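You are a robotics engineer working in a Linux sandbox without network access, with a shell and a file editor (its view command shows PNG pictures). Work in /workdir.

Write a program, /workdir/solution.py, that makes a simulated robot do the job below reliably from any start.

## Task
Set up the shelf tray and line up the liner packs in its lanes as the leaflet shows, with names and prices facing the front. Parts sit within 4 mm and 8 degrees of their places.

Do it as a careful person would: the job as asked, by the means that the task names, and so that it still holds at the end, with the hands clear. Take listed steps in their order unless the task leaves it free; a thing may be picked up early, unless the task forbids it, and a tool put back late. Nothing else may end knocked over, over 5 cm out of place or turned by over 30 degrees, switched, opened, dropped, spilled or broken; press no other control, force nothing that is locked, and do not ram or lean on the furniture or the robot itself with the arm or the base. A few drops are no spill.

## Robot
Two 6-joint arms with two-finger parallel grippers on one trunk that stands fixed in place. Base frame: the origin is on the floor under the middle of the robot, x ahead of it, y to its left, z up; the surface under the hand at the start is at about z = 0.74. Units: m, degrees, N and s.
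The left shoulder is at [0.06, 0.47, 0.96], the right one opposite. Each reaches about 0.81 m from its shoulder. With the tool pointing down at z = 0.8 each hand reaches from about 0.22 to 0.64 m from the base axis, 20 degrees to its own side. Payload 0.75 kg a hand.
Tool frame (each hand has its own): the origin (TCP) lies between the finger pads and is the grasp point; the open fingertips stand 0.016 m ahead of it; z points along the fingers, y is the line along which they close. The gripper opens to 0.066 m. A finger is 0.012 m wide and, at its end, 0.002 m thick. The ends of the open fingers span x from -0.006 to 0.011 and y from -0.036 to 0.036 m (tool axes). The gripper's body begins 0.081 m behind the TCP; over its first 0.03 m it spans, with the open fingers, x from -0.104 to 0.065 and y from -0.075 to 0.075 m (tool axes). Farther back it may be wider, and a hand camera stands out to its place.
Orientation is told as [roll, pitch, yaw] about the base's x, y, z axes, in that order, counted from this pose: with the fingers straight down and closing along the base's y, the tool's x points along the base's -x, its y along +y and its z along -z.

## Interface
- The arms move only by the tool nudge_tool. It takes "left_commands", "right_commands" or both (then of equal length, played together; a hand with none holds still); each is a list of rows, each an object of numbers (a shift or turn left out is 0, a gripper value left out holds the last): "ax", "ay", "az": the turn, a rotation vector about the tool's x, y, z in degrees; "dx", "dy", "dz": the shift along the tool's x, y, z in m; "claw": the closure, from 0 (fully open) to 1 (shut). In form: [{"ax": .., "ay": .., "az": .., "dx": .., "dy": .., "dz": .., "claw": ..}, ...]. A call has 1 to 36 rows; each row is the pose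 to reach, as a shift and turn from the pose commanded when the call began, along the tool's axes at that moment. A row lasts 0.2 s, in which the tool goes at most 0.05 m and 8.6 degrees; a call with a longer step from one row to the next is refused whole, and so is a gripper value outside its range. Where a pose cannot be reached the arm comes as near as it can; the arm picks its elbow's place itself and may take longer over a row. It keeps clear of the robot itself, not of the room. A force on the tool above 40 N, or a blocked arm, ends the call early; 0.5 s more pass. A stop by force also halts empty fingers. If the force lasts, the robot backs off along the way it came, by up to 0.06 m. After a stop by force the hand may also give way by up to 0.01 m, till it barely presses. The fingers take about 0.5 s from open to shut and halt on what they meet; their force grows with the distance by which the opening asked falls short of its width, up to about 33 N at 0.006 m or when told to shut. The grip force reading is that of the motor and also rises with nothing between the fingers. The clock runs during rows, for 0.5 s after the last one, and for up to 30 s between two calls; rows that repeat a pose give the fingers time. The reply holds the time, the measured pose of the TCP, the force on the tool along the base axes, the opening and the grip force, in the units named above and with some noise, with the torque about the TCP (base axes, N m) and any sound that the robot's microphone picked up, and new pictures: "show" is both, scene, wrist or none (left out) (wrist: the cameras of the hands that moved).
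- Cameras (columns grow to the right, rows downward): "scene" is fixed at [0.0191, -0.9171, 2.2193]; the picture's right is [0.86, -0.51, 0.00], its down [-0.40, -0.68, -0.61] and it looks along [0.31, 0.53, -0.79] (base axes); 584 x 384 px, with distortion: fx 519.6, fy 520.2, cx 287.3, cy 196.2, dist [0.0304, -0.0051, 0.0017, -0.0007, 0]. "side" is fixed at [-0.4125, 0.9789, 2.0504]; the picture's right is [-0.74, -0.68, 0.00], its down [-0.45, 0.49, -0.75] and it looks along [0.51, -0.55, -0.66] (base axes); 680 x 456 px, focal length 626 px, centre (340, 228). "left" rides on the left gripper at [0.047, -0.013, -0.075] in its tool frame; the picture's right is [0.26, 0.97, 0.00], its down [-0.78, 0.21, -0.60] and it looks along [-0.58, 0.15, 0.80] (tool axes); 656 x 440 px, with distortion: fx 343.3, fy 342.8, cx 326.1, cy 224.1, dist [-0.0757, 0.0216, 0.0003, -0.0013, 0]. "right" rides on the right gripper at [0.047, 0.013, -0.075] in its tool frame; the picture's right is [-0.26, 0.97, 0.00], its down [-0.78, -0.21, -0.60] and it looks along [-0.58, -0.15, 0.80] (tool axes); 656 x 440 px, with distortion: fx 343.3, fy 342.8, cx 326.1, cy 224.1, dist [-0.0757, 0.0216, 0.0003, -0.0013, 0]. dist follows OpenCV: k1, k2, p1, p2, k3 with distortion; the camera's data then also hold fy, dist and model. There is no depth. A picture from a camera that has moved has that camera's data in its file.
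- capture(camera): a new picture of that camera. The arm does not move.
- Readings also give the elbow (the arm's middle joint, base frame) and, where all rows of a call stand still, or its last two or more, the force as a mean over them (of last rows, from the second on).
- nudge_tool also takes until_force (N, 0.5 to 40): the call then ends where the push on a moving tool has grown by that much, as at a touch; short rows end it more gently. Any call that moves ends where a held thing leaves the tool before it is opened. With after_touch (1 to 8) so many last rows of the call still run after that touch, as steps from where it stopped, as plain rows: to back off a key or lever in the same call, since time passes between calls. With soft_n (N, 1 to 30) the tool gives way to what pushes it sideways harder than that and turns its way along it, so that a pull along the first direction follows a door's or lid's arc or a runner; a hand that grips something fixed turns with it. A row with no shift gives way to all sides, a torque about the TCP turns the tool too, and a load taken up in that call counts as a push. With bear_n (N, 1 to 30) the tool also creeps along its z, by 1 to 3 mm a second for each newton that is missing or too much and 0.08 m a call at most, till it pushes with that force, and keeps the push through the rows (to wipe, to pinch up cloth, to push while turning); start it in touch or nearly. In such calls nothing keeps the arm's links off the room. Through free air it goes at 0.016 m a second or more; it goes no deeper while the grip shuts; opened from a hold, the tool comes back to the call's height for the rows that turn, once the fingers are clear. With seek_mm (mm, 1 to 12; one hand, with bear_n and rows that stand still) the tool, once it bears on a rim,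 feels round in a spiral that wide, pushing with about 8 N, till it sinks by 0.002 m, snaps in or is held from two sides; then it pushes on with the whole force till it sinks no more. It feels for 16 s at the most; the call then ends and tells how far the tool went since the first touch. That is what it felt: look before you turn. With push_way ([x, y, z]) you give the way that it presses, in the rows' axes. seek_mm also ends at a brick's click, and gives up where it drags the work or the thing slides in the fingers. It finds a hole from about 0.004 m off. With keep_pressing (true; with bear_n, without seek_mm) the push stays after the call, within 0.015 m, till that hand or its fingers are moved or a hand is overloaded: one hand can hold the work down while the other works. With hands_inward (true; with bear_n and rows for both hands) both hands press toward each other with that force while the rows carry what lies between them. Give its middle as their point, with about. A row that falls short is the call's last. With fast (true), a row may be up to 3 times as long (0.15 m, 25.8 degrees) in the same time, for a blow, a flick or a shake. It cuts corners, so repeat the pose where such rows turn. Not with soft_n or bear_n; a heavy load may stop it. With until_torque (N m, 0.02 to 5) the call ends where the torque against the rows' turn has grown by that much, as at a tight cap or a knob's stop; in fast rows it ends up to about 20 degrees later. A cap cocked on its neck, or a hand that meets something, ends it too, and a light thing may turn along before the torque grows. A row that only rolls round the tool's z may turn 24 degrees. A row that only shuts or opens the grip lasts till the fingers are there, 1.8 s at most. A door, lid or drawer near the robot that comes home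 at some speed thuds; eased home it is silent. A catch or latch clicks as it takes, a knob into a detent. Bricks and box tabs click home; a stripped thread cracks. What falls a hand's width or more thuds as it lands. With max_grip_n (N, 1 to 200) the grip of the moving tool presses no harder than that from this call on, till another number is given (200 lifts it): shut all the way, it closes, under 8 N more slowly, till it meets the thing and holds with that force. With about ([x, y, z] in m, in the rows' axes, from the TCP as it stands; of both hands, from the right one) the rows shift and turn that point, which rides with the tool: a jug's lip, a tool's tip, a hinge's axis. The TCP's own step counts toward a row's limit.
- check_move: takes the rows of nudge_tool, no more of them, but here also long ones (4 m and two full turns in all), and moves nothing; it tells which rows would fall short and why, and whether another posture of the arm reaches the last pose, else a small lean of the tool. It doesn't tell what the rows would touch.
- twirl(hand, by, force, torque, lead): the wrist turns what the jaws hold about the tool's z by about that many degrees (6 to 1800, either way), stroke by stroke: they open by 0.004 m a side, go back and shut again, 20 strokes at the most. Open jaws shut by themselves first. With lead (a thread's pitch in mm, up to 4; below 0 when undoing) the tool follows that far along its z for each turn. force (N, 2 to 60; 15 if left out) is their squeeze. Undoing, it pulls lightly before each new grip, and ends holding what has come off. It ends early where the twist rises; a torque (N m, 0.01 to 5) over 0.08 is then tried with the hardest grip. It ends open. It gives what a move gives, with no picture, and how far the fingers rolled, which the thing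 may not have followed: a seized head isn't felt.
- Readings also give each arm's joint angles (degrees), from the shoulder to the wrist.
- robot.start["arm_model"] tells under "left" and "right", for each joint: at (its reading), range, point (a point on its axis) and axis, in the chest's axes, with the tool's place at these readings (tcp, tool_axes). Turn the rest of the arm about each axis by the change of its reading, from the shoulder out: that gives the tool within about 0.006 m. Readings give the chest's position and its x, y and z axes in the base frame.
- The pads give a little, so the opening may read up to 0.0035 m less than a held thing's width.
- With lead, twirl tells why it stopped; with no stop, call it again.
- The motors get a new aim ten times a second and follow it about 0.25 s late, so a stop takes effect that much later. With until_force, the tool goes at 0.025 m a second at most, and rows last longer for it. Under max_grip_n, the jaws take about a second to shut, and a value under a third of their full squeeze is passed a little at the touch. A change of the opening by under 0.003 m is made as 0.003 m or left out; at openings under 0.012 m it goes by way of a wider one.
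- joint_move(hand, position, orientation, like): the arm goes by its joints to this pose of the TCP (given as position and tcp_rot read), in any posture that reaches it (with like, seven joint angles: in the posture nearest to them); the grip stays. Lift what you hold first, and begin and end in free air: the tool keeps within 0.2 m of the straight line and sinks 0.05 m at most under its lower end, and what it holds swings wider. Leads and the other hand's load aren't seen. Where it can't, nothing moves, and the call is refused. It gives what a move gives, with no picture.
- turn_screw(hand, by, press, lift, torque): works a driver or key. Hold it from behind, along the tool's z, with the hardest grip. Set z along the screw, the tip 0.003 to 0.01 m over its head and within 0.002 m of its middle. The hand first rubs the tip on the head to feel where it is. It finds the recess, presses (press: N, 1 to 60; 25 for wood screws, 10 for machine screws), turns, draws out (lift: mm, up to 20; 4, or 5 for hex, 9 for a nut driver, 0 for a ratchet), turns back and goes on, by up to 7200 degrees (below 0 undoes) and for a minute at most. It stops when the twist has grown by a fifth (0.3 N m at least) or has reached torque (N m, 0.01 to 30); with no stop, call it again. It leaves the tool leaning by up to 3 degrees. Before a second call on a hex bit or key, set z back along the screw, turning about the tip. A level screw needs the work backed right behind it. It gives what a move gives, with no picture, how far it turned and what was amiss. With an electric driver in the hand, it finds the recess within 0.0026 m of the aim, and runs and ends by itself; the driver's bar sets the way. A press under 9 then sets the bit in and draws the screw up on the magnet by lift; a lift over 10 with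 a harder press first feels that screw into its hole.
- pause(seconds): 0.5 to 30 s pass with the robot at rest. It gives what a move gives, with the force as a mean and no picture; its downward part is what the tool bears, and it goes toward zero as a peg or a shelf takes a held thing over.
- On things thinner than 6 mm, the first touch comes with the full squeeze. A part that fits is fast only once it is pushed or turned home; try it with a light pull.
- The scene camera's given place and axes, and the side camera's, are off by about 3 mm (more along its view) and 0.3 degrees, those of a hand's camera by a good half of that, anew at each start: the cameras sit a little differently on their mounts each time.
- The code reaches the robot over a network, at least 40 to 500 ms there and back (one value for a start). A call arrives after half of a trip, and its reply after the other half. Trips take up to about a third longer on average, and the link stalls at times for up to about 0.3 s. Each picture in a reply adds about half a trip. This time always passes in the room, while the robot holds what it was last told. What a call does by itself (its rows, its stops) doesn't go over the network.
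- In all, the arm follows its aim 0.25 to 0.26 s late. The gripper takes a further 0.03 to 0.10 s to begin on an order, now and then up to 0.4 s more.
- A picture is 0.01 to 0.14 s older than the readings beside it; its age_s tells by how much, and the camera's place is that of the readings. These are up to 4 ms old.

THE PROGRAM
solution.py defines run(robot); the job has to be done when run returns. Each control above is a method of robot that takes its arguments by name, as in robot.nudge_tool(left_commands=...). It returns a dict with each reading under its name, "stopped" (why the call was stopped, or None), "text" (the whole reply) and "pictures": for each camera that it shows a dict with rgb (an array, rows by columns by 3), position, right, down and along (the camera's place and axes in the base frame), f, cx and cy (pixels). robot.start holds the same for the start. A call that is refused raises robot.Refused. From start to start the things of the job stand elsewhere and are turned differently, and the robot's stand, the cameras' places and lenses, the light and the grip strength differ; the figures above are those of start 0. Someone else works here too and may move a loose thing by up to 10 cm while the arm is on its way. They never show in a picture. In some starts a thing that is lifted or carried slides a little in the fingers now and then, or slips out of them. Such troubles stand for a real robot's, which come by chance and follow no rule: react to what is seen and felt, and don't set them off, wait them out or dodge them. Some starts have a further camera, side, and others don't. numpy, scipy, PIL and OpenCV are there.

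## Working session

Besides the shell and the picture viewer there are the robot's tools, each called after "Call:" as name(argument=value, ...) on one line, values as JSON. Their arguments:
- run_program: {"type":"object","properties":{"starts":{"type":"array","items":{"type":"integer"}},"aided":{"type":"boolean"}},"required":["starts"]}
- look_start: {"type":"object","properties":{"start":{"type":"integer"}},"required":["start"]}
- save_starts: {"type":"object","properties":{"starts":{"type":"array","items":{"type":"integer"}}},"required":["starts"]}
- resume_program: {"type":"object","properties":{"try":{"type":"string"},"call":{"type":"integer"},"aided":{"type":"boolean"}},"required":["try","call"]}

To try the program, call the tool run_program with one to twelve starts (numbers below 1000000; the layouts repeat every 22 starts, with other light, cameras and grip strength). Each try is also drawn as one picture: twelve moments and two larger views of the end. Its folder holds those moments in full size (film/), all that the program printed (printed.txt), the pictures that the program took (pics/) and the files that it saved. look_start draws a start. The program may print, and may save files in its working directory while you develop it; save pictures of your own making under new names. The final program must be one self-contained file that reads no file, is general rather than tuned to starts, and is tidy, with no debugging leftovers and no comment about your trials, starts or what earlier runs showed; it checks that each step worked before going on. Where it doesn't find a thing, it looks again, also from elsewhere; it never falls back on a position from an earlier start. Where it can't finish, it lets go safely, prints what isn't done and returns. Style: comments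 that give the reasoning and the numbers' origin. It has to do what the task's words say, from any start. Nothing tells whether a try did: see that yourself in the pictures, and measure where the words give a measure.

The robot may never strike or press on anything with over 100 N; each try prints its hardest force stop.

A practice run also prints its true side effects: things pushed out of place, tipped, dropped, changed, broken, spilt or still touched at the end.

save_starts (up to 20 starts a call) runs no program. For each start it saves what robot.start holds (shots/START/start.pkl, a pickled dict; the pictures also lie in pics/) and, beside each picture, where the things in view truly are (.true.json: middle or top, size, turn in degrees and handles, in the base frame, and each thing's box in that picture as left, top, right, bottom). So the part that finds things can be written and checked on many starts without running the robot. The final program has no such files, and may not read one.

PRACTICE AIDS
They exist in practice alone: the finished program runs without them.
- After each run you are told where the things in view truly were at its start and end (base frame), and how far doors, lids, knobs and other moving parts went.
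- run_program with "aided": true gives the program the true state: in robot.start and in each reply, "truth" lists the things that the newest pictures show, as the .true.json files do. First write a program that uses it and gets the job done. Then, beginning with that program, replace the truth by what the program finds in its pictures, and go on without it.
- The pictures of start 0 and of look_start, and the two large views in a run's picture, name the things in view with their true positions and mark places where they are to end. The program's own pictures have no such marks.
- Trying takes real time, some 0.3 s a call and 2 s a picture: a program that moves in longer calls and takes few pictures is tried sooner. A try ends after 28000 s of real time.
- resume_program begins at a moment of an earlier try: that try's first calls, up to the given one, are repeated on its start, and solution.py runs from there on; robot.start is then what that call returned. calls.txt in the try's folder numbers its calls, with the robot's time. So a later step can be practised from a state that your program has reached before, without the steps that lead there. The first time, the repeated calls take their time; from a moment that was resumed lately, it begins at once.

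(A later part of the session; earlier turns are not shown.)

```bash
cd /workdir; sed -n 1,400p src/g_job.py
```

```text
# ---------------------------------------------------------------- grips and places

PULL = 122 * MM         # brings the back slot within reach and leaves the tray's middle 45 mm inside the mat's edge
# The space over the mat and round it in which loose parts may stand, seen or not.
CROWD = Shape([(box((-270, 175), (-530, 530), (0, 66)), "film")], 1.0)
IN_STAND = spread((3, 2, 0.2), (2, 0.1, 1))
# A plate in the tray stands on its floor, in the slot or 6 mm beside it, or else has an end up on a rail.
ON_FLOOR, ON_RAIL = spread((2, 3, 0.5), (4, 0.2, 0.7)), spread((2, 2, 5), (4, 4, 0.7))
TRAY_STILL, TRAY_MOVED = spread((1, 1, 0.4), (0.1, 0.1, 0.3)), spread((40, 40, 0.4), (0.1, 0.1, 5))
# How far the fingers reach down a part: 20 mm as a rule, so that it stays in them if it slides a little. They are
# wedges, 2 mm thick plus 0.44 of the depth, and have 8 mm between packs, 14 behind the fence and 12 behind a ticket.
DEPTHS = {"back plate": 24 * MM, "fence": 14 * MM, "plain ticket": 14 * MM, "rose ticket": 14 * MM}
SHALLOW = 9 * MM
# How far below its place a part is aimed; the soft arm presses with about 1 N for each mm.
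PRESS = {"back plate": 7 * MM, "divider": 7 * MM, "plain pack": 1.5 * MM, "rose pack": 1.5 * MM}
# How far the fingers open to let go: 4 mm at the crowded front, and 3 more for a pack, which springs back by that.
RELEASE = {"back plate": 11 * MM, "divider": 11 * MM, "plain pack": 6 * MM, "rose pack": 6 * MM}
STOP, ASIDE = 5, 8          # the costs of setting a part down on its way and of moving a neighbour, as for awkward grips
FIRM, GENTLE = 200, 15      # N: the full squeeze for plates; less for the soft packs


def grip(point, tilt, lean=0, flip=0):
    """The tool with its fingertips at a point, closing along y; tilt turns it about y, lean about x."""
    return pose(turn(Y, tilt) @ turn(X, lean) @ turn(Z, flip) @ DOWN, point) @ shift(*-TIP)


def grips(part, shallow=False):
    """Ways to take a part by its faces, with their costs.

    The hand tilts along the part, and holds a plate off centre, where the reach needs it. For a pack that is out
    of reach otherwise, the hand also leans across it. A fallen pack is taken near its middle, from any side and
    across either of the two sizes that the hand spans, so that tilting the hand rolls it over.
    """
    if part.rest():
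        found = [shift(z=part.height / 2) @ pose(R) @ grip((0, 0, 0), tilt, 0, flip) @ shift(z=-8 * MM)
                 for R, tilt, flip in itertools.product(RESTS[:2], range(0, 360, 5), (0, 180))]
        return np.array(found), np.zeros(len(found))
    depth = SHALLOW if shallow else DEPTHS.get(part.kind, 20 * MM)
    offsets = (-0.4, -0.3, -0.15, 0, 0.15, 0.3, 0.4) if part.length > 0.1 else (0,)
    leans = (0, -15, 15, -25, 25) if part.is_pack and not shallow else (0,)
    found = []
    for offset, tilt, lean, flip in itertools.product(offsets, range(-60, 61, 6), leans, (0, 180)):
        height = part.height - depth - part.thickness / 2 * np.sin(abs(lean) * DEG)
        found.append((grip((offset * part.length, 0, height), tilt, lean, flip), 8 * offset ** 2 + abs(lean) / 4))
    return map(np.array, zip(*found))


class Place(Frame):
    """Where a part belongs in the tray, and the part that is meant for it."""

    def __init__(self, tray, kind, x, y, yaw=-90):
        super().__init__(flat(x * MM, y * MM, FLOOR * MM, yaw), tray)
        self.kind, self.part = kind, None
        # A pack is set down ahead of its place, where the fingers have room, but 4 mm short of the fence's rail.
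        self.entry = shift(y=-min(12, x - PACK_X[-1] + 6) * MM * kind.endswith("pack"))
        # The fence goes in leaning forward, as its slot allows, which keeps the rear finger off the packs.
        if kind == "fence":
            self.entry = pose(turn(X, 6), 3 * MM * Z)

    def poses(self, entry=np.eye(4)):
        """Unprinted plates go in either way round."""
        printed = self.kind.endswith(("pack", "ticket"))
        return [self.world() @ entry @ flat(0, 0, 0, yaw) for yaw in ((0,) if printed else (0, 180))]

    def offset(self, part):
        """Shift and turn from the place to a part, at the height of its middle."""
        up = shift(z=part.height / 2)
        return min((difference(T @ up, part.world() @ up) for T in self.poses()), key=lambda x: abs(x[5]))

    def filled(self, shift_mm=None, turn_deg=7):
        """Inside the 4 mm and 8 degrees asked for by what a picture may err; a plate has to be down at both ends."""
        if self.part is None:
            return False
        x = self.offset(self.part)
        shift_mm = shift_mm or (2.6 if self.part.is_pack else 3.2)      # a slot lets a plate lean 2 mm aside
        return (np.linalg.norm(x[:2]) < shift_mm * MM and np.linalg.norm(x[3:]) < turn_deg * DEG
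                and x[2] + abs(x[4]) * self.part.length / 2 < 5 * MM)


def leaflet_steps(tray):
    """The places in the leaflet's order. Lanes fill from the back; the plain one is on the robot's left."""
    places = [Place(tray, "back plate", BACK_X, 0)]
    places += [Place(tray, "divider", (BACK_X + FENCE_X) / 2, y, 0) for y in (LANE, 0, -LANE)]
    lanes = (("plain", LANE / 2), ("rose", -LANE / 2))
    places += [Place(tray, name + " pack", x, y) for name, y in lanes for x in PACK_X]
    places += [Place(tray, "fence", FENCE_X, 0)]
    return places + [Place(tray, name + " ticket", TICKET_X, y) for name, y in lanes]


# Camera orientations to choose from: every direction from 42 degrees up, and every roll about it.
AIM = unit(np.array([0, -0.17, 1]))     # the clearest part of the picture, just above the fingertips
SIGHTS = np.array([turn(Z, azimuth) @ turn(Y, 90 + elevation) @ turn(Z, roll) @ turn(X, -9.6)
                   for azimuth in range(0, 360, 20) for elevation in (84, 70, 56, 42) for roll in range(0, 360, 30)])


# ---------------------------------------------------------------- the job

class Job:
    def __init__(self, robot):
        self.robot = robot
        self.arms = [Arm(robot, "left"), Arm(robot, "right")]
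        self.arms[0].other, self.arms[1].other = self.arms[::-1]
        self.tray = Frame(np.eye(4), None, tray_shape())
        self.mat = Frame(np.eye(4), self.tray, mat_shape())
        self.crowd = Frame(np.eye(4), self.mat, CROWD)
        self.parts, self.places = [], leaflet_steps(self.tray)
        self.home = None            # where the tray stood
        self.lost_at = None         # where a part was last known before it went missing

    def things(self, but=None):
        """Everything that stands on the table."""
        held = [arm.held for arm in self.arms]
        return [self.tray, self.mat] + [p for p in self.parts if p is not but and p not in held]

    def scene(self, arm):
        """Everything that an arm's camera may have in view."""
        return [self.tray, self.mat] + self.parts + arm.other.limbs()[:7]

    # ------------------------------------------------------------ going about

    def path(self, arm, goal):
        """A clear way in joint space: straight if possible, else bowed up and back by shoulder and elbow."""
        things, other = self.things() + [self.crowd], arm.other.limbs()

        def room(q):
            limbs = arm.limbs(q)
            return min(clearance(limbs, things, 12 * MM), clearance(limbs, other, 42 * MM) - 30 * MM)

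        needed = min(room(arm.q), room(goal)) - 2 * MM
        for bow in ((0, 0), (-3, 0), (-6, 0), (-10, 0), (-15, 10), (-30, 25), (-45, 35), (-65, 45)):
            u = np.linspace(0, 1, int(max(np.abs(goal - arm.q).max() / 5, -bow[0] / 2)) + 3)[1:, None]
            u = (1 - np.cos(np.pi * u)) / 4 + u / 2         # eases in and out
            path = arm.q + (goal - arm.q) * u + np.sin(np.pi * u) * np.r_[0, bow, 0, 0, 0]
            path[:-1] = np.clip(path[:-1], LOW - 4, HIGH + 4)
            if all(room(q) >= needed for q in path[:-1]):
                return path
        return None

    def travel(self, arm, goal):
        """Takes an arm over the parts to these joint angles. Ends early if what it holds slips out."""
        arm.rise()
        for _ in range(4):
            if not arm.command_known:
                arm.jump(arm.q - play(arm.side, arm.q)[0])
            path = self.path(arm, goal)
            if path is None and not self.parked(arm.other):
                self.park(arm.other)
                path = self.path(arm, goal)
            if path is None:
                break
            if arm.follow(path) or self.dropped(arm):
                return
        raise Stuck(f"the {arm.name} arm finds no way")

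    def rest(self, arm):
        return solve(arm.side, pose(DOWN, (0.3, 0.5 * arm.side, 1.03)))

    def parked(self, arm):
        return np.abs(arm.q - self.rest(arm)).max() < 6

    def park(self, arm):
        if not self.parked(arm):
            self.travel(arm, self.rest(arm))

    def dropped(self, arm):
        """Notes it if the held part has left the fingers."""
        lost = arm.held is not None and (not arm.grips(arm.held.span(inv(arm.held.T))) or "left the tool" in (arm.stop or ""))
        if lost:
            self.forget(arm.held)
        return lost

    def forget(self, part):
        self.lost_at = np.r_[part.world()[:2, 3], MAT_TOP + 35 * MM]
        self.parts.remove(part)
        for place in self.places:
            if place.part is part:
                place.part = None
        for arm in self.arms:
            if arm.held is part:
                arm.held = None

    # ------------------------------------------------------------ looking

    def viewpoint(self, arm, points, distance, dislike, avoid=(), keep_off=()):
        """Joint angles from which the camera sees most of the points; dislike rates the directions of sight."""
        rotations, farther = np.tile(SIGHTS, (3, 1, 1)), np.repeat((0, 0.3, 0.7), len(SIGHTS))
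        sights = rotations @ AIM
        eyes = points.mean(0) - sights * distance * (1 + farther[:, None])
        tools = np.tile(np.eye(4), (len(eyes), 1, 1))
        tools[:, :3, :3], tools[:, :3, 3] = rotations, eyes
        tools = tools @ inv(arm.mount)
        cost = arm.strain(tools) + dislike(sights) + 1.4 * farther + np.abs(solve(arm.side, tools) - arm.q).max(1) / 300
        for eye in avoid:
            cost += 2 * np.exp(-((eyes - eye) ** 2).sum(1) / 0.07 ** 2)
        rotations, eyes, tools, cost = (a[cost < np.inf] for a in (rotations, eyes, tools, cost))
        other = arm.other.limbs()[:7] + list(keep_off)
        seen = arm.lens.shows(arm.lens.pixels((points - eyes[:, None]) @ rotations))
        for k, point in enumerate(points):
            seen[:, k] &= cast(self.parts + other, point, eyes - point)[0] > 1
        for k in np.argsort(cost + 4 * (1 - seen.mean(1))):
            q = arm.joints(tools[k])
            limbs = arm.limbs(q)
            if (clearance(limbs, other + arm.other.limbs()[7:], 0.06) >= 0.06
                    and clearance(limbs, self.things() + [self.crowd], 0.03) >= 0.03):
                return q
        raise Stuck(f"the {arm.name} camera finds no viewpoint")

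    def look(self, arm, *aim, **limits):
        if arm.claw:
            arm.open(OPEN)
        self.travel(arm, self.viewpoint(arm, *aim, **limits))
        return arm.view()

    def tray_points(self):
        """Places on the tray's rim and rails, whose outlines tell where it is."""
        return apply(self.tray.T, np.r_[box((-140, -70, 0, 70, 140), (-102, 102), (FLOOR,)),
                                        box((-140, -100, 120), (-50, 0, 50), (RAIL_TOP,))])

    def locate_tray(self):
        """A first estimate from whichever camera shows the tray. From here on it defines where things are."""
        for arm in self.arms:
            arm.jump(self.rest(arm))
        for camera in ("scene", "side"):
            if camera in self.robot.start["pictures"]:
                if find_tray(View(self.robot.capture(camera=camera)["pictures"][camera]), self.tray, self.things()):
                    return
        for y, arm in itertools.product((0.1, -0.05), self.arms):
            arm.jump(solve(arm.side, pose(DOWN, (0.32, y * arm.side, 1.05))))
            found = find_tray(arm.view(), self.tray, self.things())
            arm.jump(self.rest(arm))
            if found:
                return
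        raise Stuck("the tray isn't to be seen")

    def calibrate(self, arm):
        """The readings are off by up to 12 mm and 6 degrees; pictures of the tray from varied postures mend that."""
        self.park(arm.other)
        used, eyes = 0, []
        for batch in range(3):
            shots = []
            for k in range(6 if batch else 8):
                # Round the arm's side of the tray, steeply and flatly in turn.
                way = turn(Z, -arm.side * (0, 75, 30, 110)[k % 4]) @ turn(Y, (45, 80, 62)[k % 3]) @ X
                self.travel(arm, self.viewpoint(arm, self.tray_points(), 0.25, lambda s: 8 * (1 - s @ way), avoid=eyes))
                shots.append((arm.picture(), arm.q))
                eyes.append(apply(arm.tool.T, arm.mount[:3, 3]))
            if used or arm.fit_mount([picture for picture, _ in shots]):
                used += sum(arm.learn(*shot, self.tray, self.scene(arm)) for shot in shots)
            if used >= 6:
                return
        raise Stuck(f"the {arm.name} camera doesn't make out the tray")

    def see_tray(self, view, arm):
        return any(Fit(view, [self.tray], self.scene(arm), self.tray, prior, least=0.65).good
                   for prior in (TRAY_STILL, TRAY_STILL * (5, 5, 1, 1, 1, 5) * (5, 5, 1, 1, 1, 5), TRAY_MOVED))

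    def base_under(self, T):
        return self.tray if np.abs(apply(inv(self.tray.T), T[:3, 3])[:2] / (0.146, 0.102)).max() < 1 else self.mat

    def measure(self, view, arm, part):
        """Moves a part to where a picture shows it. Returns whether it is there."""
        scene, in_tray = self.scene(arm), self.base_under(part.world()) is self.tray
        if part.is_pack and part is arm.held:       # its print tells where its top is, but hardly how it is tilted
            return not part.rest() and fit_print(view, part, scene, spread((2, 0.05, 2), 0.02)) > 0
        if part is arm.other.held:
            return self.measure_held(view, scene, part)
        part.level(MAT_TOP + FLOOR * MM * in_tray)
        if part.is_pack and part.rest():
            return match_pack(view, part, scene, 10 * MM, 0.3, anew=False)
        if part.is_pack:
            return fit_print(view, part, scene, ON_MAT) > 0
        return any(Fit(view, [part], scene, part, prior).good for prior in ((ON_FLOOR, ON_RAIL) if in_tray else (IN_STAND,)))

    def measure_held(self, view, scene, plate):
        """A held plate can slide along the fingers and swing about the line between them."""
        for k in range(4):
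            x, y, z = apply(inv(pose(plate.T[:3, :3], TIP - 4 * MM * Z)), plate.T[:3, 3])
            lever = np.eye(6)
            lever[:3, 3:] = [[0, z, -y], [-z, 0, x], [y, -x, 0]]
            fits = (Fit(view, [plate], scene, plate, lever @ spread((slide, 1.2, slide), (1.2, swing, 0.5)) @ lever.T)
                    for slide, swing in ((2, 2), (6, 10)))
            fit = next((fit for fit in fits if fit.good), None)
            if fit is None or np.linalg.norm(fit.moved[:3]) < 2 * MM:       # else the prior may have held it back
                break
        return k > 0 or fit is not None

    def views_of(self, arm, part, keep_off=()):
        """Pictures of a part from up to three viewpoints that suit it; with the tray, if it is in or over that."""
        heights = (1,) if part.is_pack else (0.3, 1)
        marks = box((-0.5, -0.4, -0.2, 0, 0.2, 0.4, 0.5), (-0.4, 0.4), heights) * (part.length, part.thickness, part.height) / MM
        points, distance, eyes = apply(part.world(), marks), 0.18 + part.length / 3, []
        if self.base_under(part.world()) is self.tray:
            points, distance = np.r_[points, self.tray_points()], max(distance + 0.03, 0.26)

        def dislike(sights):
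            # Packs from above; plates obliquely, so that both face and line show; tickets from their printed side.
            across = sights @ part.world()[:3, 1]
            across = across if part.kind.endswith("ticket") else np.abs(across)
            if part.is_pack:
                return (25 if part.rest() else 4) * (1 + sights[:, 2])
            return 16 * (across - 0.45) ** 2 + 4 * (sights[:, 2] + 0.75) ** 2

        for _ in range(3):
            view = self.look(arm, points, distance, dislike, avoid=eyes, keep_off=keep_off)
            eyes.append(view.eye())
            yield view

    def check(self, arm, part, views=()):
        """Measures a part in these views or in new ones. A part that is in none of them is forgotten.

        A part in the tray is measured against the tray in the same picture, so that the arm's errors drop out.
        """
        seen = False
        for view in itertools.chain(views, self.views_of(arm, part)):
            sure = part.parent is not self.tray or self.see_tray(view, arm)
            if (sure or not seen) and self.measure(view, arm, part):
                seen = True
                if sure:
                    break
        if not seen:
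            self.forget(part)
        return seen

    def missing(self):
        return [kind for kind in KINDS if sum(p.kind == kind for p in self.parts) < sum(p.kind == kind for p in self.places)]

    def survey(self):
        """Looks over the mat and the table round it until all parts are known; first where one went missing."""
        beside = [(x, y * side) for x, y in ((10, 250), (60, 320), (-70, 300), (60, 200)) for side in (1, -1)]
        around = [(x, y) for x in (-200, -50, 100) for y in (-440, -300, -150, 0, 150, 300, 440)]
        spots = [apply(self.mat.world(), np.array([x, y, 35]) * MM) for x, y in beside + around]
        if self.lost_at is not None:
            spots = [self.lost_at] * 2 + sorted(spots, key=lambda s: np.linalg.norm(s - self.lost_at))
        for packs in (True, False):
            eyes = []
            for k, spot in enumerate(spots):
                wanted = [kind for kind in self.missing() if kind.endswith("pack") == packs]
                if not wanted:
                    break
                arm = self.arms[bool(spot[1] < 0)]
                # Packs show best from above; plates obliquely, from the outside and from the robot's side in turn.
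                way = -Z if packs else turn(Z, -arm.side * (55, 80, 15)[k // 2 % 3]) @ turn(Y, 56) @ X
                view = self.look(arm, spot + box((-110, 0, 110), (-70, 0, 70), (0,)), 0.25 if packs else 0.3,
                                 lambda sights: 25 * (1 - sights @ way), avoid=eyes)
                eyes.append(view.eye())
                for part in self.new_packs(arm, view, spot, wanted) if packs else find_plates(view, self.scene(arm), wanted):
                    part.put(part.T, self.tray if self.base_under(part.T) is self.tray else None)
                    self.parts.append(part)
        self.lost_at = None

    def new_packs(self, arm, view, spot, wanted):
        """The packs in a view that aren't known yet. One that went missing may have fallen over."""
        found = [pack for pack in find_packs(view, self.things()[:2])
                 if all(np.linalg.norm((p.middle() - pack.middle())[:2]) > 0.04 for p in self.parts if p.is_pack)]
        if self.lost_at is None:
            return found
        hints = (Part(kind, shift(*spot)) for kind in wanted)
        hints = found or [pack for pack in hints if match_pack(view, pack, self.parts, 0.12, 0.27)][:1]
        # Only a look from right above tells which face is up.
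        views = (self.look(arm, pack.middle() + box((-45, 45), (-45, 45), (25,)), 0.17, lambda s: 25 * (1 + s[:, 2])) for pack in hints)
        return [pack for pack, view in zip(hints, views) if match_pack(view, pack, self.parts, 0.02, 0.33) or pack in found]

    # ------------------------------------------------------------ planning

    def blockers(self, hand, part, T, room=-2 * MM):
        """What is in the way of a hand round a part at T. The fingertips need this room, or may brush a neighbour."""
        found = [thing for thing in self.things(but=part) if clearance(hand[:2], [thing], 2 * MM) <= room
                 or clearance(hand[2:4], [thing], 4 * MM) < 4 * MM or clearance(hand[4:], [thing], 6 * MM) < 6 * MM]
        return found + [part] * int(clearance(hand[4:], [Frame(T, None, part.shape)], 6 * MM) < 6 * MM)

    def hand_at(self, arm, part, T, G):
        """The hand round a part at T, with the least opening that will do; one that leans opens wide."""
        return arm.hand(T @ G, OPEN if abs((T @ G)[2, 1]) > 0.2 else part.span(G) + 3 * MM)

    def effort(self, arm, tools):
        """The cost of working at these tool poses, with the lift from there. An upright hand is best."""
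        tilt = np.arccos(np.clip(-tools[..., 2, 2], -1, 1)) / DEG
        grazing = np.maximum(-tools[..., 2, 0], 0)      # with its side of the hand down, the camera sees little
        cost = arm.strain(tools) + arm.strain(shift(z=LIFT) @ tools) + (tilt / 50) ** 2 + 1.5 * grazing
        return np.where(tilt < 66, cost, np.inf)

    def free(self, part, poses, room, keep_off=()):
        """Those of the poses in which a part would have that much room round it."""
        others = [p for p in self.parts if p is not part] + list(keep_off)
        return [T for T in poses if clearance([Frame(T, None, part.shape)], others) > room]

    def spots(self, pack, rests=(0,), keep_off=()):
        """Free places for a pack on the left of the mat, where no stands are."""
        grid = itertools.product(range(-120, 61, 45), range(165, 391, 45), range(0, 360, 90), rests)
        poses = [pack.resting(self.mat.world() @ flat(x * MM, y * MM, 0, yaw), rest) for x, y, yaw, rest in grid]
        return self.free(pack, poses, 14 * MM, keep_off)

    def route(self, part, place, movable):
        """Plans a part's way to its place, with the stops where it may be set down to be taken anew."""
        if part.rest():     # a fallen pack is first stood up on the mat, if need be by way of an end
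            return self.plan(part, self.spots(part), self.spots(part, {4, 5, part.rest()}), movable)
        if part.is_pack:
            lanes = [self.tray.T @ flat(-70 * MM, y * MM, FLOOR * MM, -90) for y in (LANE / 2, -LANE / 2)]
```

```bash
cd /workdir; sed -n 400,770p src/g_job.py; cat /tmp/m.py; cat mk.sh
```

```text
            lanes = [self.tray.T @ flat(-70 * MM, y * MM, FLOOR * MM, -90) for y in (LANE / 2, -LANE / 2)]
            stops = self.free(part, lanes, 5 * MM) + self.spots(part)
        else:
            slots = [T for p in self.places if p is not place and KINDS[p.kind][0] == KINDS[part.kind][0] for T in p.poses()]
            stops = self.free(part, slots, 1 * MM)
        return self.plan(part, place.poses(place.entry), stops, movable)

    def plan(self, part, goals, stops, movable):
        """The first leg of the cheapest way to a goal, over at most two stops: (cost, arm, grip, destination).

        Movable packs may be in the hand's way at the start, at the cost of setting them aside.
        """
        G, cost = grips(part)
        poses = [part.world()] + goals + stops
        effort = np.array([[self.effort(arm, T @ G) + cost / 2 for arm in self.arms] for T in poses])
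        checked = set()
        while True:
            # The cost of going on from each pose with no further leg, with one and with two.
            onward = [np.r_[np.inf, np.zeros(len(goals)), np.full(len(stops), np.inf)]]
            for _ in range(2):
                by_grip = (effort + onward[-1][:, None, None]).min(0)
                onward.append(np.minimum(onward[-1], np.r_[np.inf, (effort[1:] + by_grip).min((1, 2)) + STOP]))
            legs, a = [], 0
            while not 0 < a <= len(goals):
                total = effort[a] + effort + onward.pop()[:, None, None]
                b, i, k = np.unravel_index(total.argmin(), total.shape)
                if total[b, i, k] == np.inf:
                    return np.inf, None, None, None
                legs.append((total[b, i, k], a, b, i, k))
                a = b
            # Room for the hand takes long to check, so that is only done along the best way, till one holds.
            new = {(p, k) for _, a, b, _, k in legs for p in (a, b)} - checked
            if not new:
                total, _, b, i, k = legs[0]
                return total, self.arms[i], G[k], poses[b]
            checked |= new
            for p, k in new:
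                found = self.blockers(self.hand_at(self.arms[0], part, poses[p], G[k]), part, poses[p])
                effort[p, :, k] += sum(ASIDE if p == 0 and thing in movable else np.inf for thing in found)

    def next_leg(self, place):
        """The next move toward filling a place: (part, arm, grip, destination). A pack in the way goes first."""
        loose = [p for p in self.parts if p not in [other.part for other in self.places]]
        choice = [place.part] if place.part else [p for p in loose if p.kind == place.kind]
        if not choice:
            self.survey()
            raise Stuck(f"no {place.kind} is to be seen")
        movable = [p for p in loose if p.is_pack]
        while True:
            part, (cost, arm, G, goal) = min(((p, self.route(p, place, movable)) for p in choice), key=lambda o: o[1][0])
            if cost == np.inf:
                raise Stuck(f"the {place.kind} is out of reach")
            hand = self.hand_at(arm, part, part.world(), G)
            found = self.blockers(hand, part, part.world())
            if not found:
                place.part = part
                return part, arm, G, goal
            for pack in found:
                cost, arm, G, goal = self.plan(pack, self.spots(pack, {pack.rest()}, hand), [], [])
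                if cost < np.inf:
                    return pack, arm, G, goal
            movable = [p for p in movable if p not in found]

    # ------------------------------------------------------------ moving the tray

    def drag_tray(self, goal, handles, squeeze):
        """Slides the tray to a pose with the hand at one of these tool poses (tray frame), watched by the other."""
        start = self.tray.T
        cost = np.array([self.effort(arm, start @ handles) + self.effort(arm, goal @ handles) for arm in self.arms])
        for i, k in zip(*np.unravel_index(np.argsort(cost, None), cost.shape)):
            arm, G = self.arms[i], handles[k]
            if cost[i, k] == np.inf:
                raise Stuck("the tray is out of reach")
            if clearance(arm.hand(start @ G, 0.03)[2:], self.things(), 4 * MM) >= 4 * MM:
                break
        self.park(arm.other)
        arm.open(24 * MM if squeeze else OPEN)
        self.travel(arm, arm.joints(shift(z=LIFT) @ start @ G))
        swept = arm.limbs(arm.joints(start @ G)) + arm.limbs(arm.joints(goal @ G))
        self.check_tray(arm.other, swept)
        beside = self.tray.T @ shift(0 if squeeze else -8 * MM) @ G
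        arm.settle(shift(z=0.02) @ beside, TIP[None], 1 * MM)
        if arm.settle(beside, TIP[None], 1.5 * MM, pace=8 * MM):
            if squeeze:
                arm.shut(FIRM)
            # The pushing hand can't take back an overshoot, so it covers ever less of what is left, with a look between.
            for short in (0, 0) if squeeze else (0.06, 0.025, 0.01, 0.004, 0.0015) + (0.0005,) * 8:
                if np.linalg.norm(difference(self.tray.T, goal)[:2]) > short + (4 * MM if squeeze else 0.5 * MM):
                    if not self.drag(arm, goal @ shift(-short), G):
                        break
                    self.check_tray(arm.other, swept, again=True)
                    G = inv(self.tray.T) @ arm.tool.T
                    G[2, 3] = handles[k][2, 3]
            # Take the strain out of the arm before letting go.
            arm.drag = np.zeros(6)
            arm.send([arm.q - play(arm.side, arm.q)[0]] * 2)
        if squeeze:
            arm.open(24 * MM)
        else:
            arm.line(shift(-5 * MM) @ arm.tool.T)
        arm.line(shift(z=LIFT) @ arm.tool.T)
        self.check_tray(arm.other, swept, again=True)

    def drag(self, arm, goal, G):
        """Leads the tray with the tool at G in it. Its friction holds the soft joints back, which is made up for."""
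        start, way = self.tray.T, difference(self.tray.T, goal)
        legs = int(np.linalg.norm(way[:3]) / 0.025) + 1
        for share in np.arange(1, legs + 1) / legs:
            aim = start @ step(way * share) @ G
            if not arm.line(aim, pace=8 * MM, learn=False):
                break
            aim[2, 3] += np.clip(arm.tool.T[2, 3] - aim[2, 3], -3 * MM, 3 * MM)      # else the fingers bear on the mat
            arm.drag += np.clip(0.7 * (arm.q - arm.joints(aim)), -1.5, 1.5)
        T = arm.tool.T @ inv(G)
        self.tray.T = flat(*T[:2, 3], MAT_TOP, yaw_of(T))
        return not arm.stop

    def check_tray(self, arm, keep_off=(), again=False):
        """Measures the tray from up to three viewpoints; again, first from where the camera is."""
        eyes = []
        for k in range(-again, 3):
            view = arm.view() if k < 0 else self.look(arm, self.tray_points(), 0.27, lambda s: 3 * (1 + s[:, 2]),
                                                      avoid=eyes, keep_off=keep_off)
            if self.see_tray(view, arm):
                return
            eyes.append(view.eye())
        raise Stuck("the tray isn't to be seen")

    def pull_tray(self):
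        """No hand reaches the back slot where the tray stands, so it is drawn nearer by the middle divider's rails."""
        goal = self.home @ shift(-PULL)
        handles = np.array([grip((-0.1, 0, 9 * MM), tilt, 0, flip) for tilt in (-16, -22, -28) for flip in (0, 180)])
        for _ in range(3):
            if np.abs(difference(goal, self.tray.T) / (0.008, 0.012, 1, 1, 1, 5 * DEG)).max() < 1:
                return
            self.drag_tray(goal, handles, squeeze=True)
        raise Stuck("the tray doesn't come nearer")

    def push_tray(self):
        """Both open fingertips against the front rails push the tray back to where it stood, without turning it."""
        handles = np.array([grip((-0.149, 0, 8 * MM), tilt, 0, flip) for tilt in (-4, -8, -12, -16) for flip in (0, 180)])
        for near in (4, 4, 4, 10, 25):      # mm; the parts' places go with the tray, so near is good enough
            if difference(self.home, self.tray.T)[0] > -near * MM:
                return
            self.drag_tray(self.home, handles, squeeze=False)
        raise Stuck("the tray doesn't go back")

    # ------------------------------------------------------------ moving a part

    def grasp(self, arm, part, G):
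        """Closes the fingers on a part. Returns whether it is between them; if not, the hand is up again."""
        self.park(arm.other)
        if arm.claw:
            arm.open(OPEN)
        # Someone may have moved it meanwhile. From over the grip, the camera sees a pack well but a plate edge on.
        upright_pack = part.is_pack and not part.rest()
        if upright_pack:
            self.travel(arm, arm.joints(shift(z=LIFT) @ part.world() @ G))
        if not (upright_pack and self.measure(arm.view(), arm, part) or self.check(arm, part)):
            return False
        T, span = part.world() @ G, part.span(G)
        self.travel(arm, arm.joints(shift(z=LIFT) @ T))
        gaps = np.linspace(OPEN, span + 3 * MM, 4) if part.is_pack else (24 * MM, 14 * MM, 8 * MM)
        gap = next((gap for gap in gaps if not self.blockers(arm.hand(T, gap), part, part.world(), 1.5 * MM)), gaps[-1])
        arm.open(gap)
        top = apply(part.world(), part.shape.corners)[:, 2].max()
        there = arm.settle(shift(z=top + 10 * MM - apply(T, TIP)[2]) @ T, TIP[None], np.clip((gap - span) / 4, 1 * MM, 2 * MM))
        if there and upright_pack and T[2, 0] > -0.5:       # unless the camera's view is grazing
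            there = self.measure(arm.view(), arm, part) and np.linalg.norm(difference(T, part.world() @ G)[:3]) < 5 * MM
        there = there and arm.settle(T, TIP[None], 1.5 * MM, pace=8 * MM)
        held = inv(arm.tool.T) @ part.world()
        if there:
            arm.shut(GENTLE if part.is_pack else FIRM)
        if not (there and arm.grips(span)):
            arm.open(gap)
            arm.rise()
            if part.rest() or there and part.is_pack:       # it is gone, or lies otherwise than it seemed
                self.forget(part)
            return False
        # The fingers turn the part's faces square to them and centre it, but tip a pack by only a fifth of their lean.
        face = np.abs(G[:3, 1]).argmax()
        normal = unit(G[face, :3] * (0.8, 1, 0.8))
        held = shift(*TIP) @ pose(turn(np.cross(held[:3, face], normal), 1 / DEG)) @ shift(*-TIP) @ held
        held[1, 3] += (TIP - apply(held, part.height / 2 * Z)) @ normal / normal[1]
        arm.origin = part.world()
        part.T, part.parent, part.shape, arm.held = held, arm.tool, SHAPES[part.kind, False], part
        return True

    def put(self, arm, part, goal):
        """Sets the held part down at a pose in the tray or on the mat, and lets go."""
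        base, watcher = self.base_under(goal), arm.other
        goal = Frame(inv(base.world()) @ goal, base)

        def tool(height):
            return shift(z=height) @ goal.world() @ inv(part.T)

        def watched(views):
            """The other hand's camera measures the tray, and a held plate against it."""
            return any(self.see_tray(view, watcher) and self.measure(view, watcher, part) for view in views)

        self.travel(arm, arm.joints(tool(LIFT)))
        low = arm.limbs(arm.joints(tool(0)))[:7]
        for attempt in range(6):
            if arm.held is None or self.dropped(arm):
                return
            if part.is_pack:
                view = arm.view()
                if base is self.tray and not self.see_tray(view, arm) and attempt:
                    self.check_tray(watcher, low)
                self.measure(view, arm, part)
                arm.settle(tool(0.07), part.ends(), 1.5 * MM)
            elif attempt % 3 == 0:
                arm.line(tool(0.035))
                watched(self.views_of(watcher, part, low))
            # A plate that has missed its slot twice is aimed a little to either side.
            aside = shift(*goal.world()[:3, 1] * (0, 0, 1.2, -1.2, 0, 0)[attempt] * MM)
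            arm.settle(aside @ tool(0.017), part.ends(), 0.7 * MM, pace=8 * MM)
            if self.dropped(arm):
                return
            arm.line(aside @ tool(-PRESS.get(part.kind, 4 * MM)), pace=4 * MM, learn=False)
            if self.dropped(arm):
                return
            if not part.is_pack:
                watched([watcher.view()])
            # On a rail a plate would stand 12 mm high, and beside one 6 mm to the side.
            miss = arm.miss(tool(0), part.ends())
            if np.abs(miss[:, 2]).max() < 7 * MM and (part.is_pack or np.abs(miss @ goal.world()[:3, 1]).max() < 3 * MM):
                return self.release(arm, part, goal.world())
            arm.line(tool(LIFT if part.is_pack else 0.022))
        raise Stuck(f"the {part.kind} doesn't go down")

    def release(self, arm, part, T):
        """Lets go of a part that should now stand at T, and looks where it does."""
        arm.open(arm.gap + RELEASE.get(part.kind, 4 * MM))
        arm.held = None
        part.put(T, self.tray if self.base_under(T) is self.tray else None)
        arm.line(shift(z=0.024) @ arm.tool.T, pace=5 * MM, learn=False)
        arm.line(shift(z=LIFT - 0.024) @ arm.tool.T)
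        arm.rise()
        if part.is_pack:
            self.check(arm, part)
        else:
            self.check(arm.other, part, [arm.other.view()])

    def slide(self, place):
        """Shifts a pack the last millimetres, held by its top only: a deeper finger has no room behind it."""
        part = place.part
        G, cost = grips(part, shallow=True)
        cost = np.array([cost + self.effort(arm, part.world() @ G) + self.effort(arm, place.world() @ G) for arm in self.arms])
        i, k = np.unravel_index(cost.argmin(), cost.shape)
        if cost[i, k] == np.inf:
            raise Stuck(f"the {part.kind} is out of reach")
        # The way to go was measured against the tray; where it starts, the hand's own camera tells best.
        arm, way = self.arms[i], inv(part.world()) @ place.world()
        if self.grasp(arm, part, G[k]):
            goal = place.world()
            if np.linalg.norm(difference(goal, arm.origin @ way)[:2]) < 5 * MM:
                goal[:2, 3] = (arm.origin @ way)[:2, 3]
            arm.settle(shift(z=1 * MM) @ goal @ shift(*-arm.slip) @ inv(part.T), part.ends(), 0.7 * MM, pace=4 * MM)
            self.release(arm, part, part.world())
            if place.filled(6):
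                arm.slip = np.clip(arm.slip + 0.4 * place.offset(part)[:2], -2 * MM, 2 * MM)

    def carry(self, part, arm, G, goal):
        """Picks a part up and sets it down at a pose."""
        goal = inv(self.tray.T) @ goal
        if self.grasp(arm, part, G):
            arm.line(shift(z=0.02) @ arm.tool.T, pace=6 * MM, learn=False)      # slowly out of the stand
            if not self.dropped(arm):
                arm.line(shift(z=LIFT - 0.02) @ arm.tool.T)
            if not self.dropped(arm):
                self.put(arm, part, self.tray.T @ goal)

    def free_hands(self):
        """After a step that failed: sets down what is held, if need be right below, and lifts the hands."""
        for arm in self.arms:
            if arm.held and not self.dropped(arm):
                try:
                    self.put(arm, arm.held, arm.origin)
                except (Stuck, self.robot.Refused):
                    if arm.held:
                        arm.line(shift(z=MAT_TOP - arm.held.world()[2, 3]) @ arm.tool.T, pace=5 * MM, learn=False)
                        arm.open(min(arm.gap + 10 * MM, OPEN))
                        self.forget(arm.held)
            arm.rise()

    def insist(self, action, *arguments):
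        """Does a step; if it gets stuck, frees the hands and tries it twice more, in other poses."""
        for whim in (0, 1.5, 4):
            for arm in self.arms:
                arm.whim = whim
            try:
                return action(*arguments)
            except (Stuck, self.robot.Refused) as error:
                trouble = error
                self.free_hands()
        raise trouble

    def fill(self, place):
        """Brings a part to its place and sees that it sits there."""
        slides = 0
        for _ in range(10):
            # A pack that has been slid gets one more go if it is over 1.8 mm off, while there is room to work.
            if place.filled(1.8 if slides == 1 else None):
                return
            if self.lost_at is not None:
                self.survey()
            if place.kind.endswith("pack") and place.filled(25, 15):
                slides += 1
                self.slide(place)
            else:
                self.carry(*self.next_leg(place))
        if not place.filled():
            raise Stuck(f"the {place.kind} doesn't come to sit in its place")

    def complete(self, places):
        """Fills places in their order, then looks them over, since a hand may have brushed what was in before."""
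        for _ in range(3):
            for place in places:
                self.insist(self.fill, place)
            self.insist(self.inspect, places)
            if all(place.filled() for place in places):
                return
        raise Stuck("some parts don't stay in their places")

    def inspect(self, places):
        """Measures the parts anew, but for the dividers, which the packs hide and hem in."""
        arm = self.arms[bool(self.tray.T[1, 3] < 0)]
        self.park(arm.other)
        self.check_tray(arm)
        for place in places:
            if place.part and place.kind != "divider":
                self.check(arm, place.part)

    def prepare(self):
        self.locate_tray()
        self.home = self.tray.T
        self.mat.put(self.tray.T @ shift(2 * MM))
        for arm in self.arms:
            self.insist(self.calibrate, arm)
        self.insist(self.survey)

    def assemble(self):
        self.prepare()
        self.insist(self.pull_tray)
        self.complete(self.places[:-3])
        self.insist(self.push_tray)     # by its front rails, while these are still empty
        self.complete(self.places)


def run(robot):
    job = Job(robot)
    try:
        job.assemble()
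    except (Stuck, robot.Refused) as trouble:
        print(f"Not finished: {trouble}.")
    try:
        job.free_hands()
        for arm in job.arms:
            job.park(arm)
    except (Stuck, robot.Refused) as trouble:
        print(f"The hands aren't back at rest: {trouble}.")
    open_places = [place.kind for place in job.places if not place.filled()]
    print(f"Not in place: {', '.join(open_places)}." if open_places else "All parts are in their places.")
def main(r):
    job=restore(r,"022_start3",281)
    L=job.arms[0]; rng=np.random.default_rng(5)
    put0=Job.put; todo=[]
    def dropper(s,arm,part,goal):
        if todo and not part.rest():
            ax,a=todo.pop(); c=part.middle(); T=shift(*c)@pose(turn(part.world()[:3,ax],a))@shift(*-c)@arm.tool.T
            try: arm.line(T)
            except Stuck: say('cannot tilt')
            arm.open(OPEN); arm.send([arm.command]*4); say('DROPPED',ax,a); s.forget(part); return
        return put0(s,arm,part,goal)
    Job.put=dropper
    for place,drop in zip(job.places[4:12],[(0,-30),(0,30),(1,40),(0,25),(0,-30),(0,30),(1,-35),None]):
        if drop: todo.append(drop)
        job.insist(job.fill,place)
spy(Job,'new_packs',lambda r,s,*a: say('new packs',[(brief(p),p.rest(),truth_of(p)) for p in r]))
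def run(robot): dev_run(robot,main,replay="022_start3",n=0,bad=1)
#!/bin/bash
# mk.sh 'python text defining run'
cd /workdir; cat src/[a-z]_*.py dev/harness.py > solution.py; echo "$1" >> solution.py; python3 -c "import ast;ast.parse(open('solution.py').read())"
```

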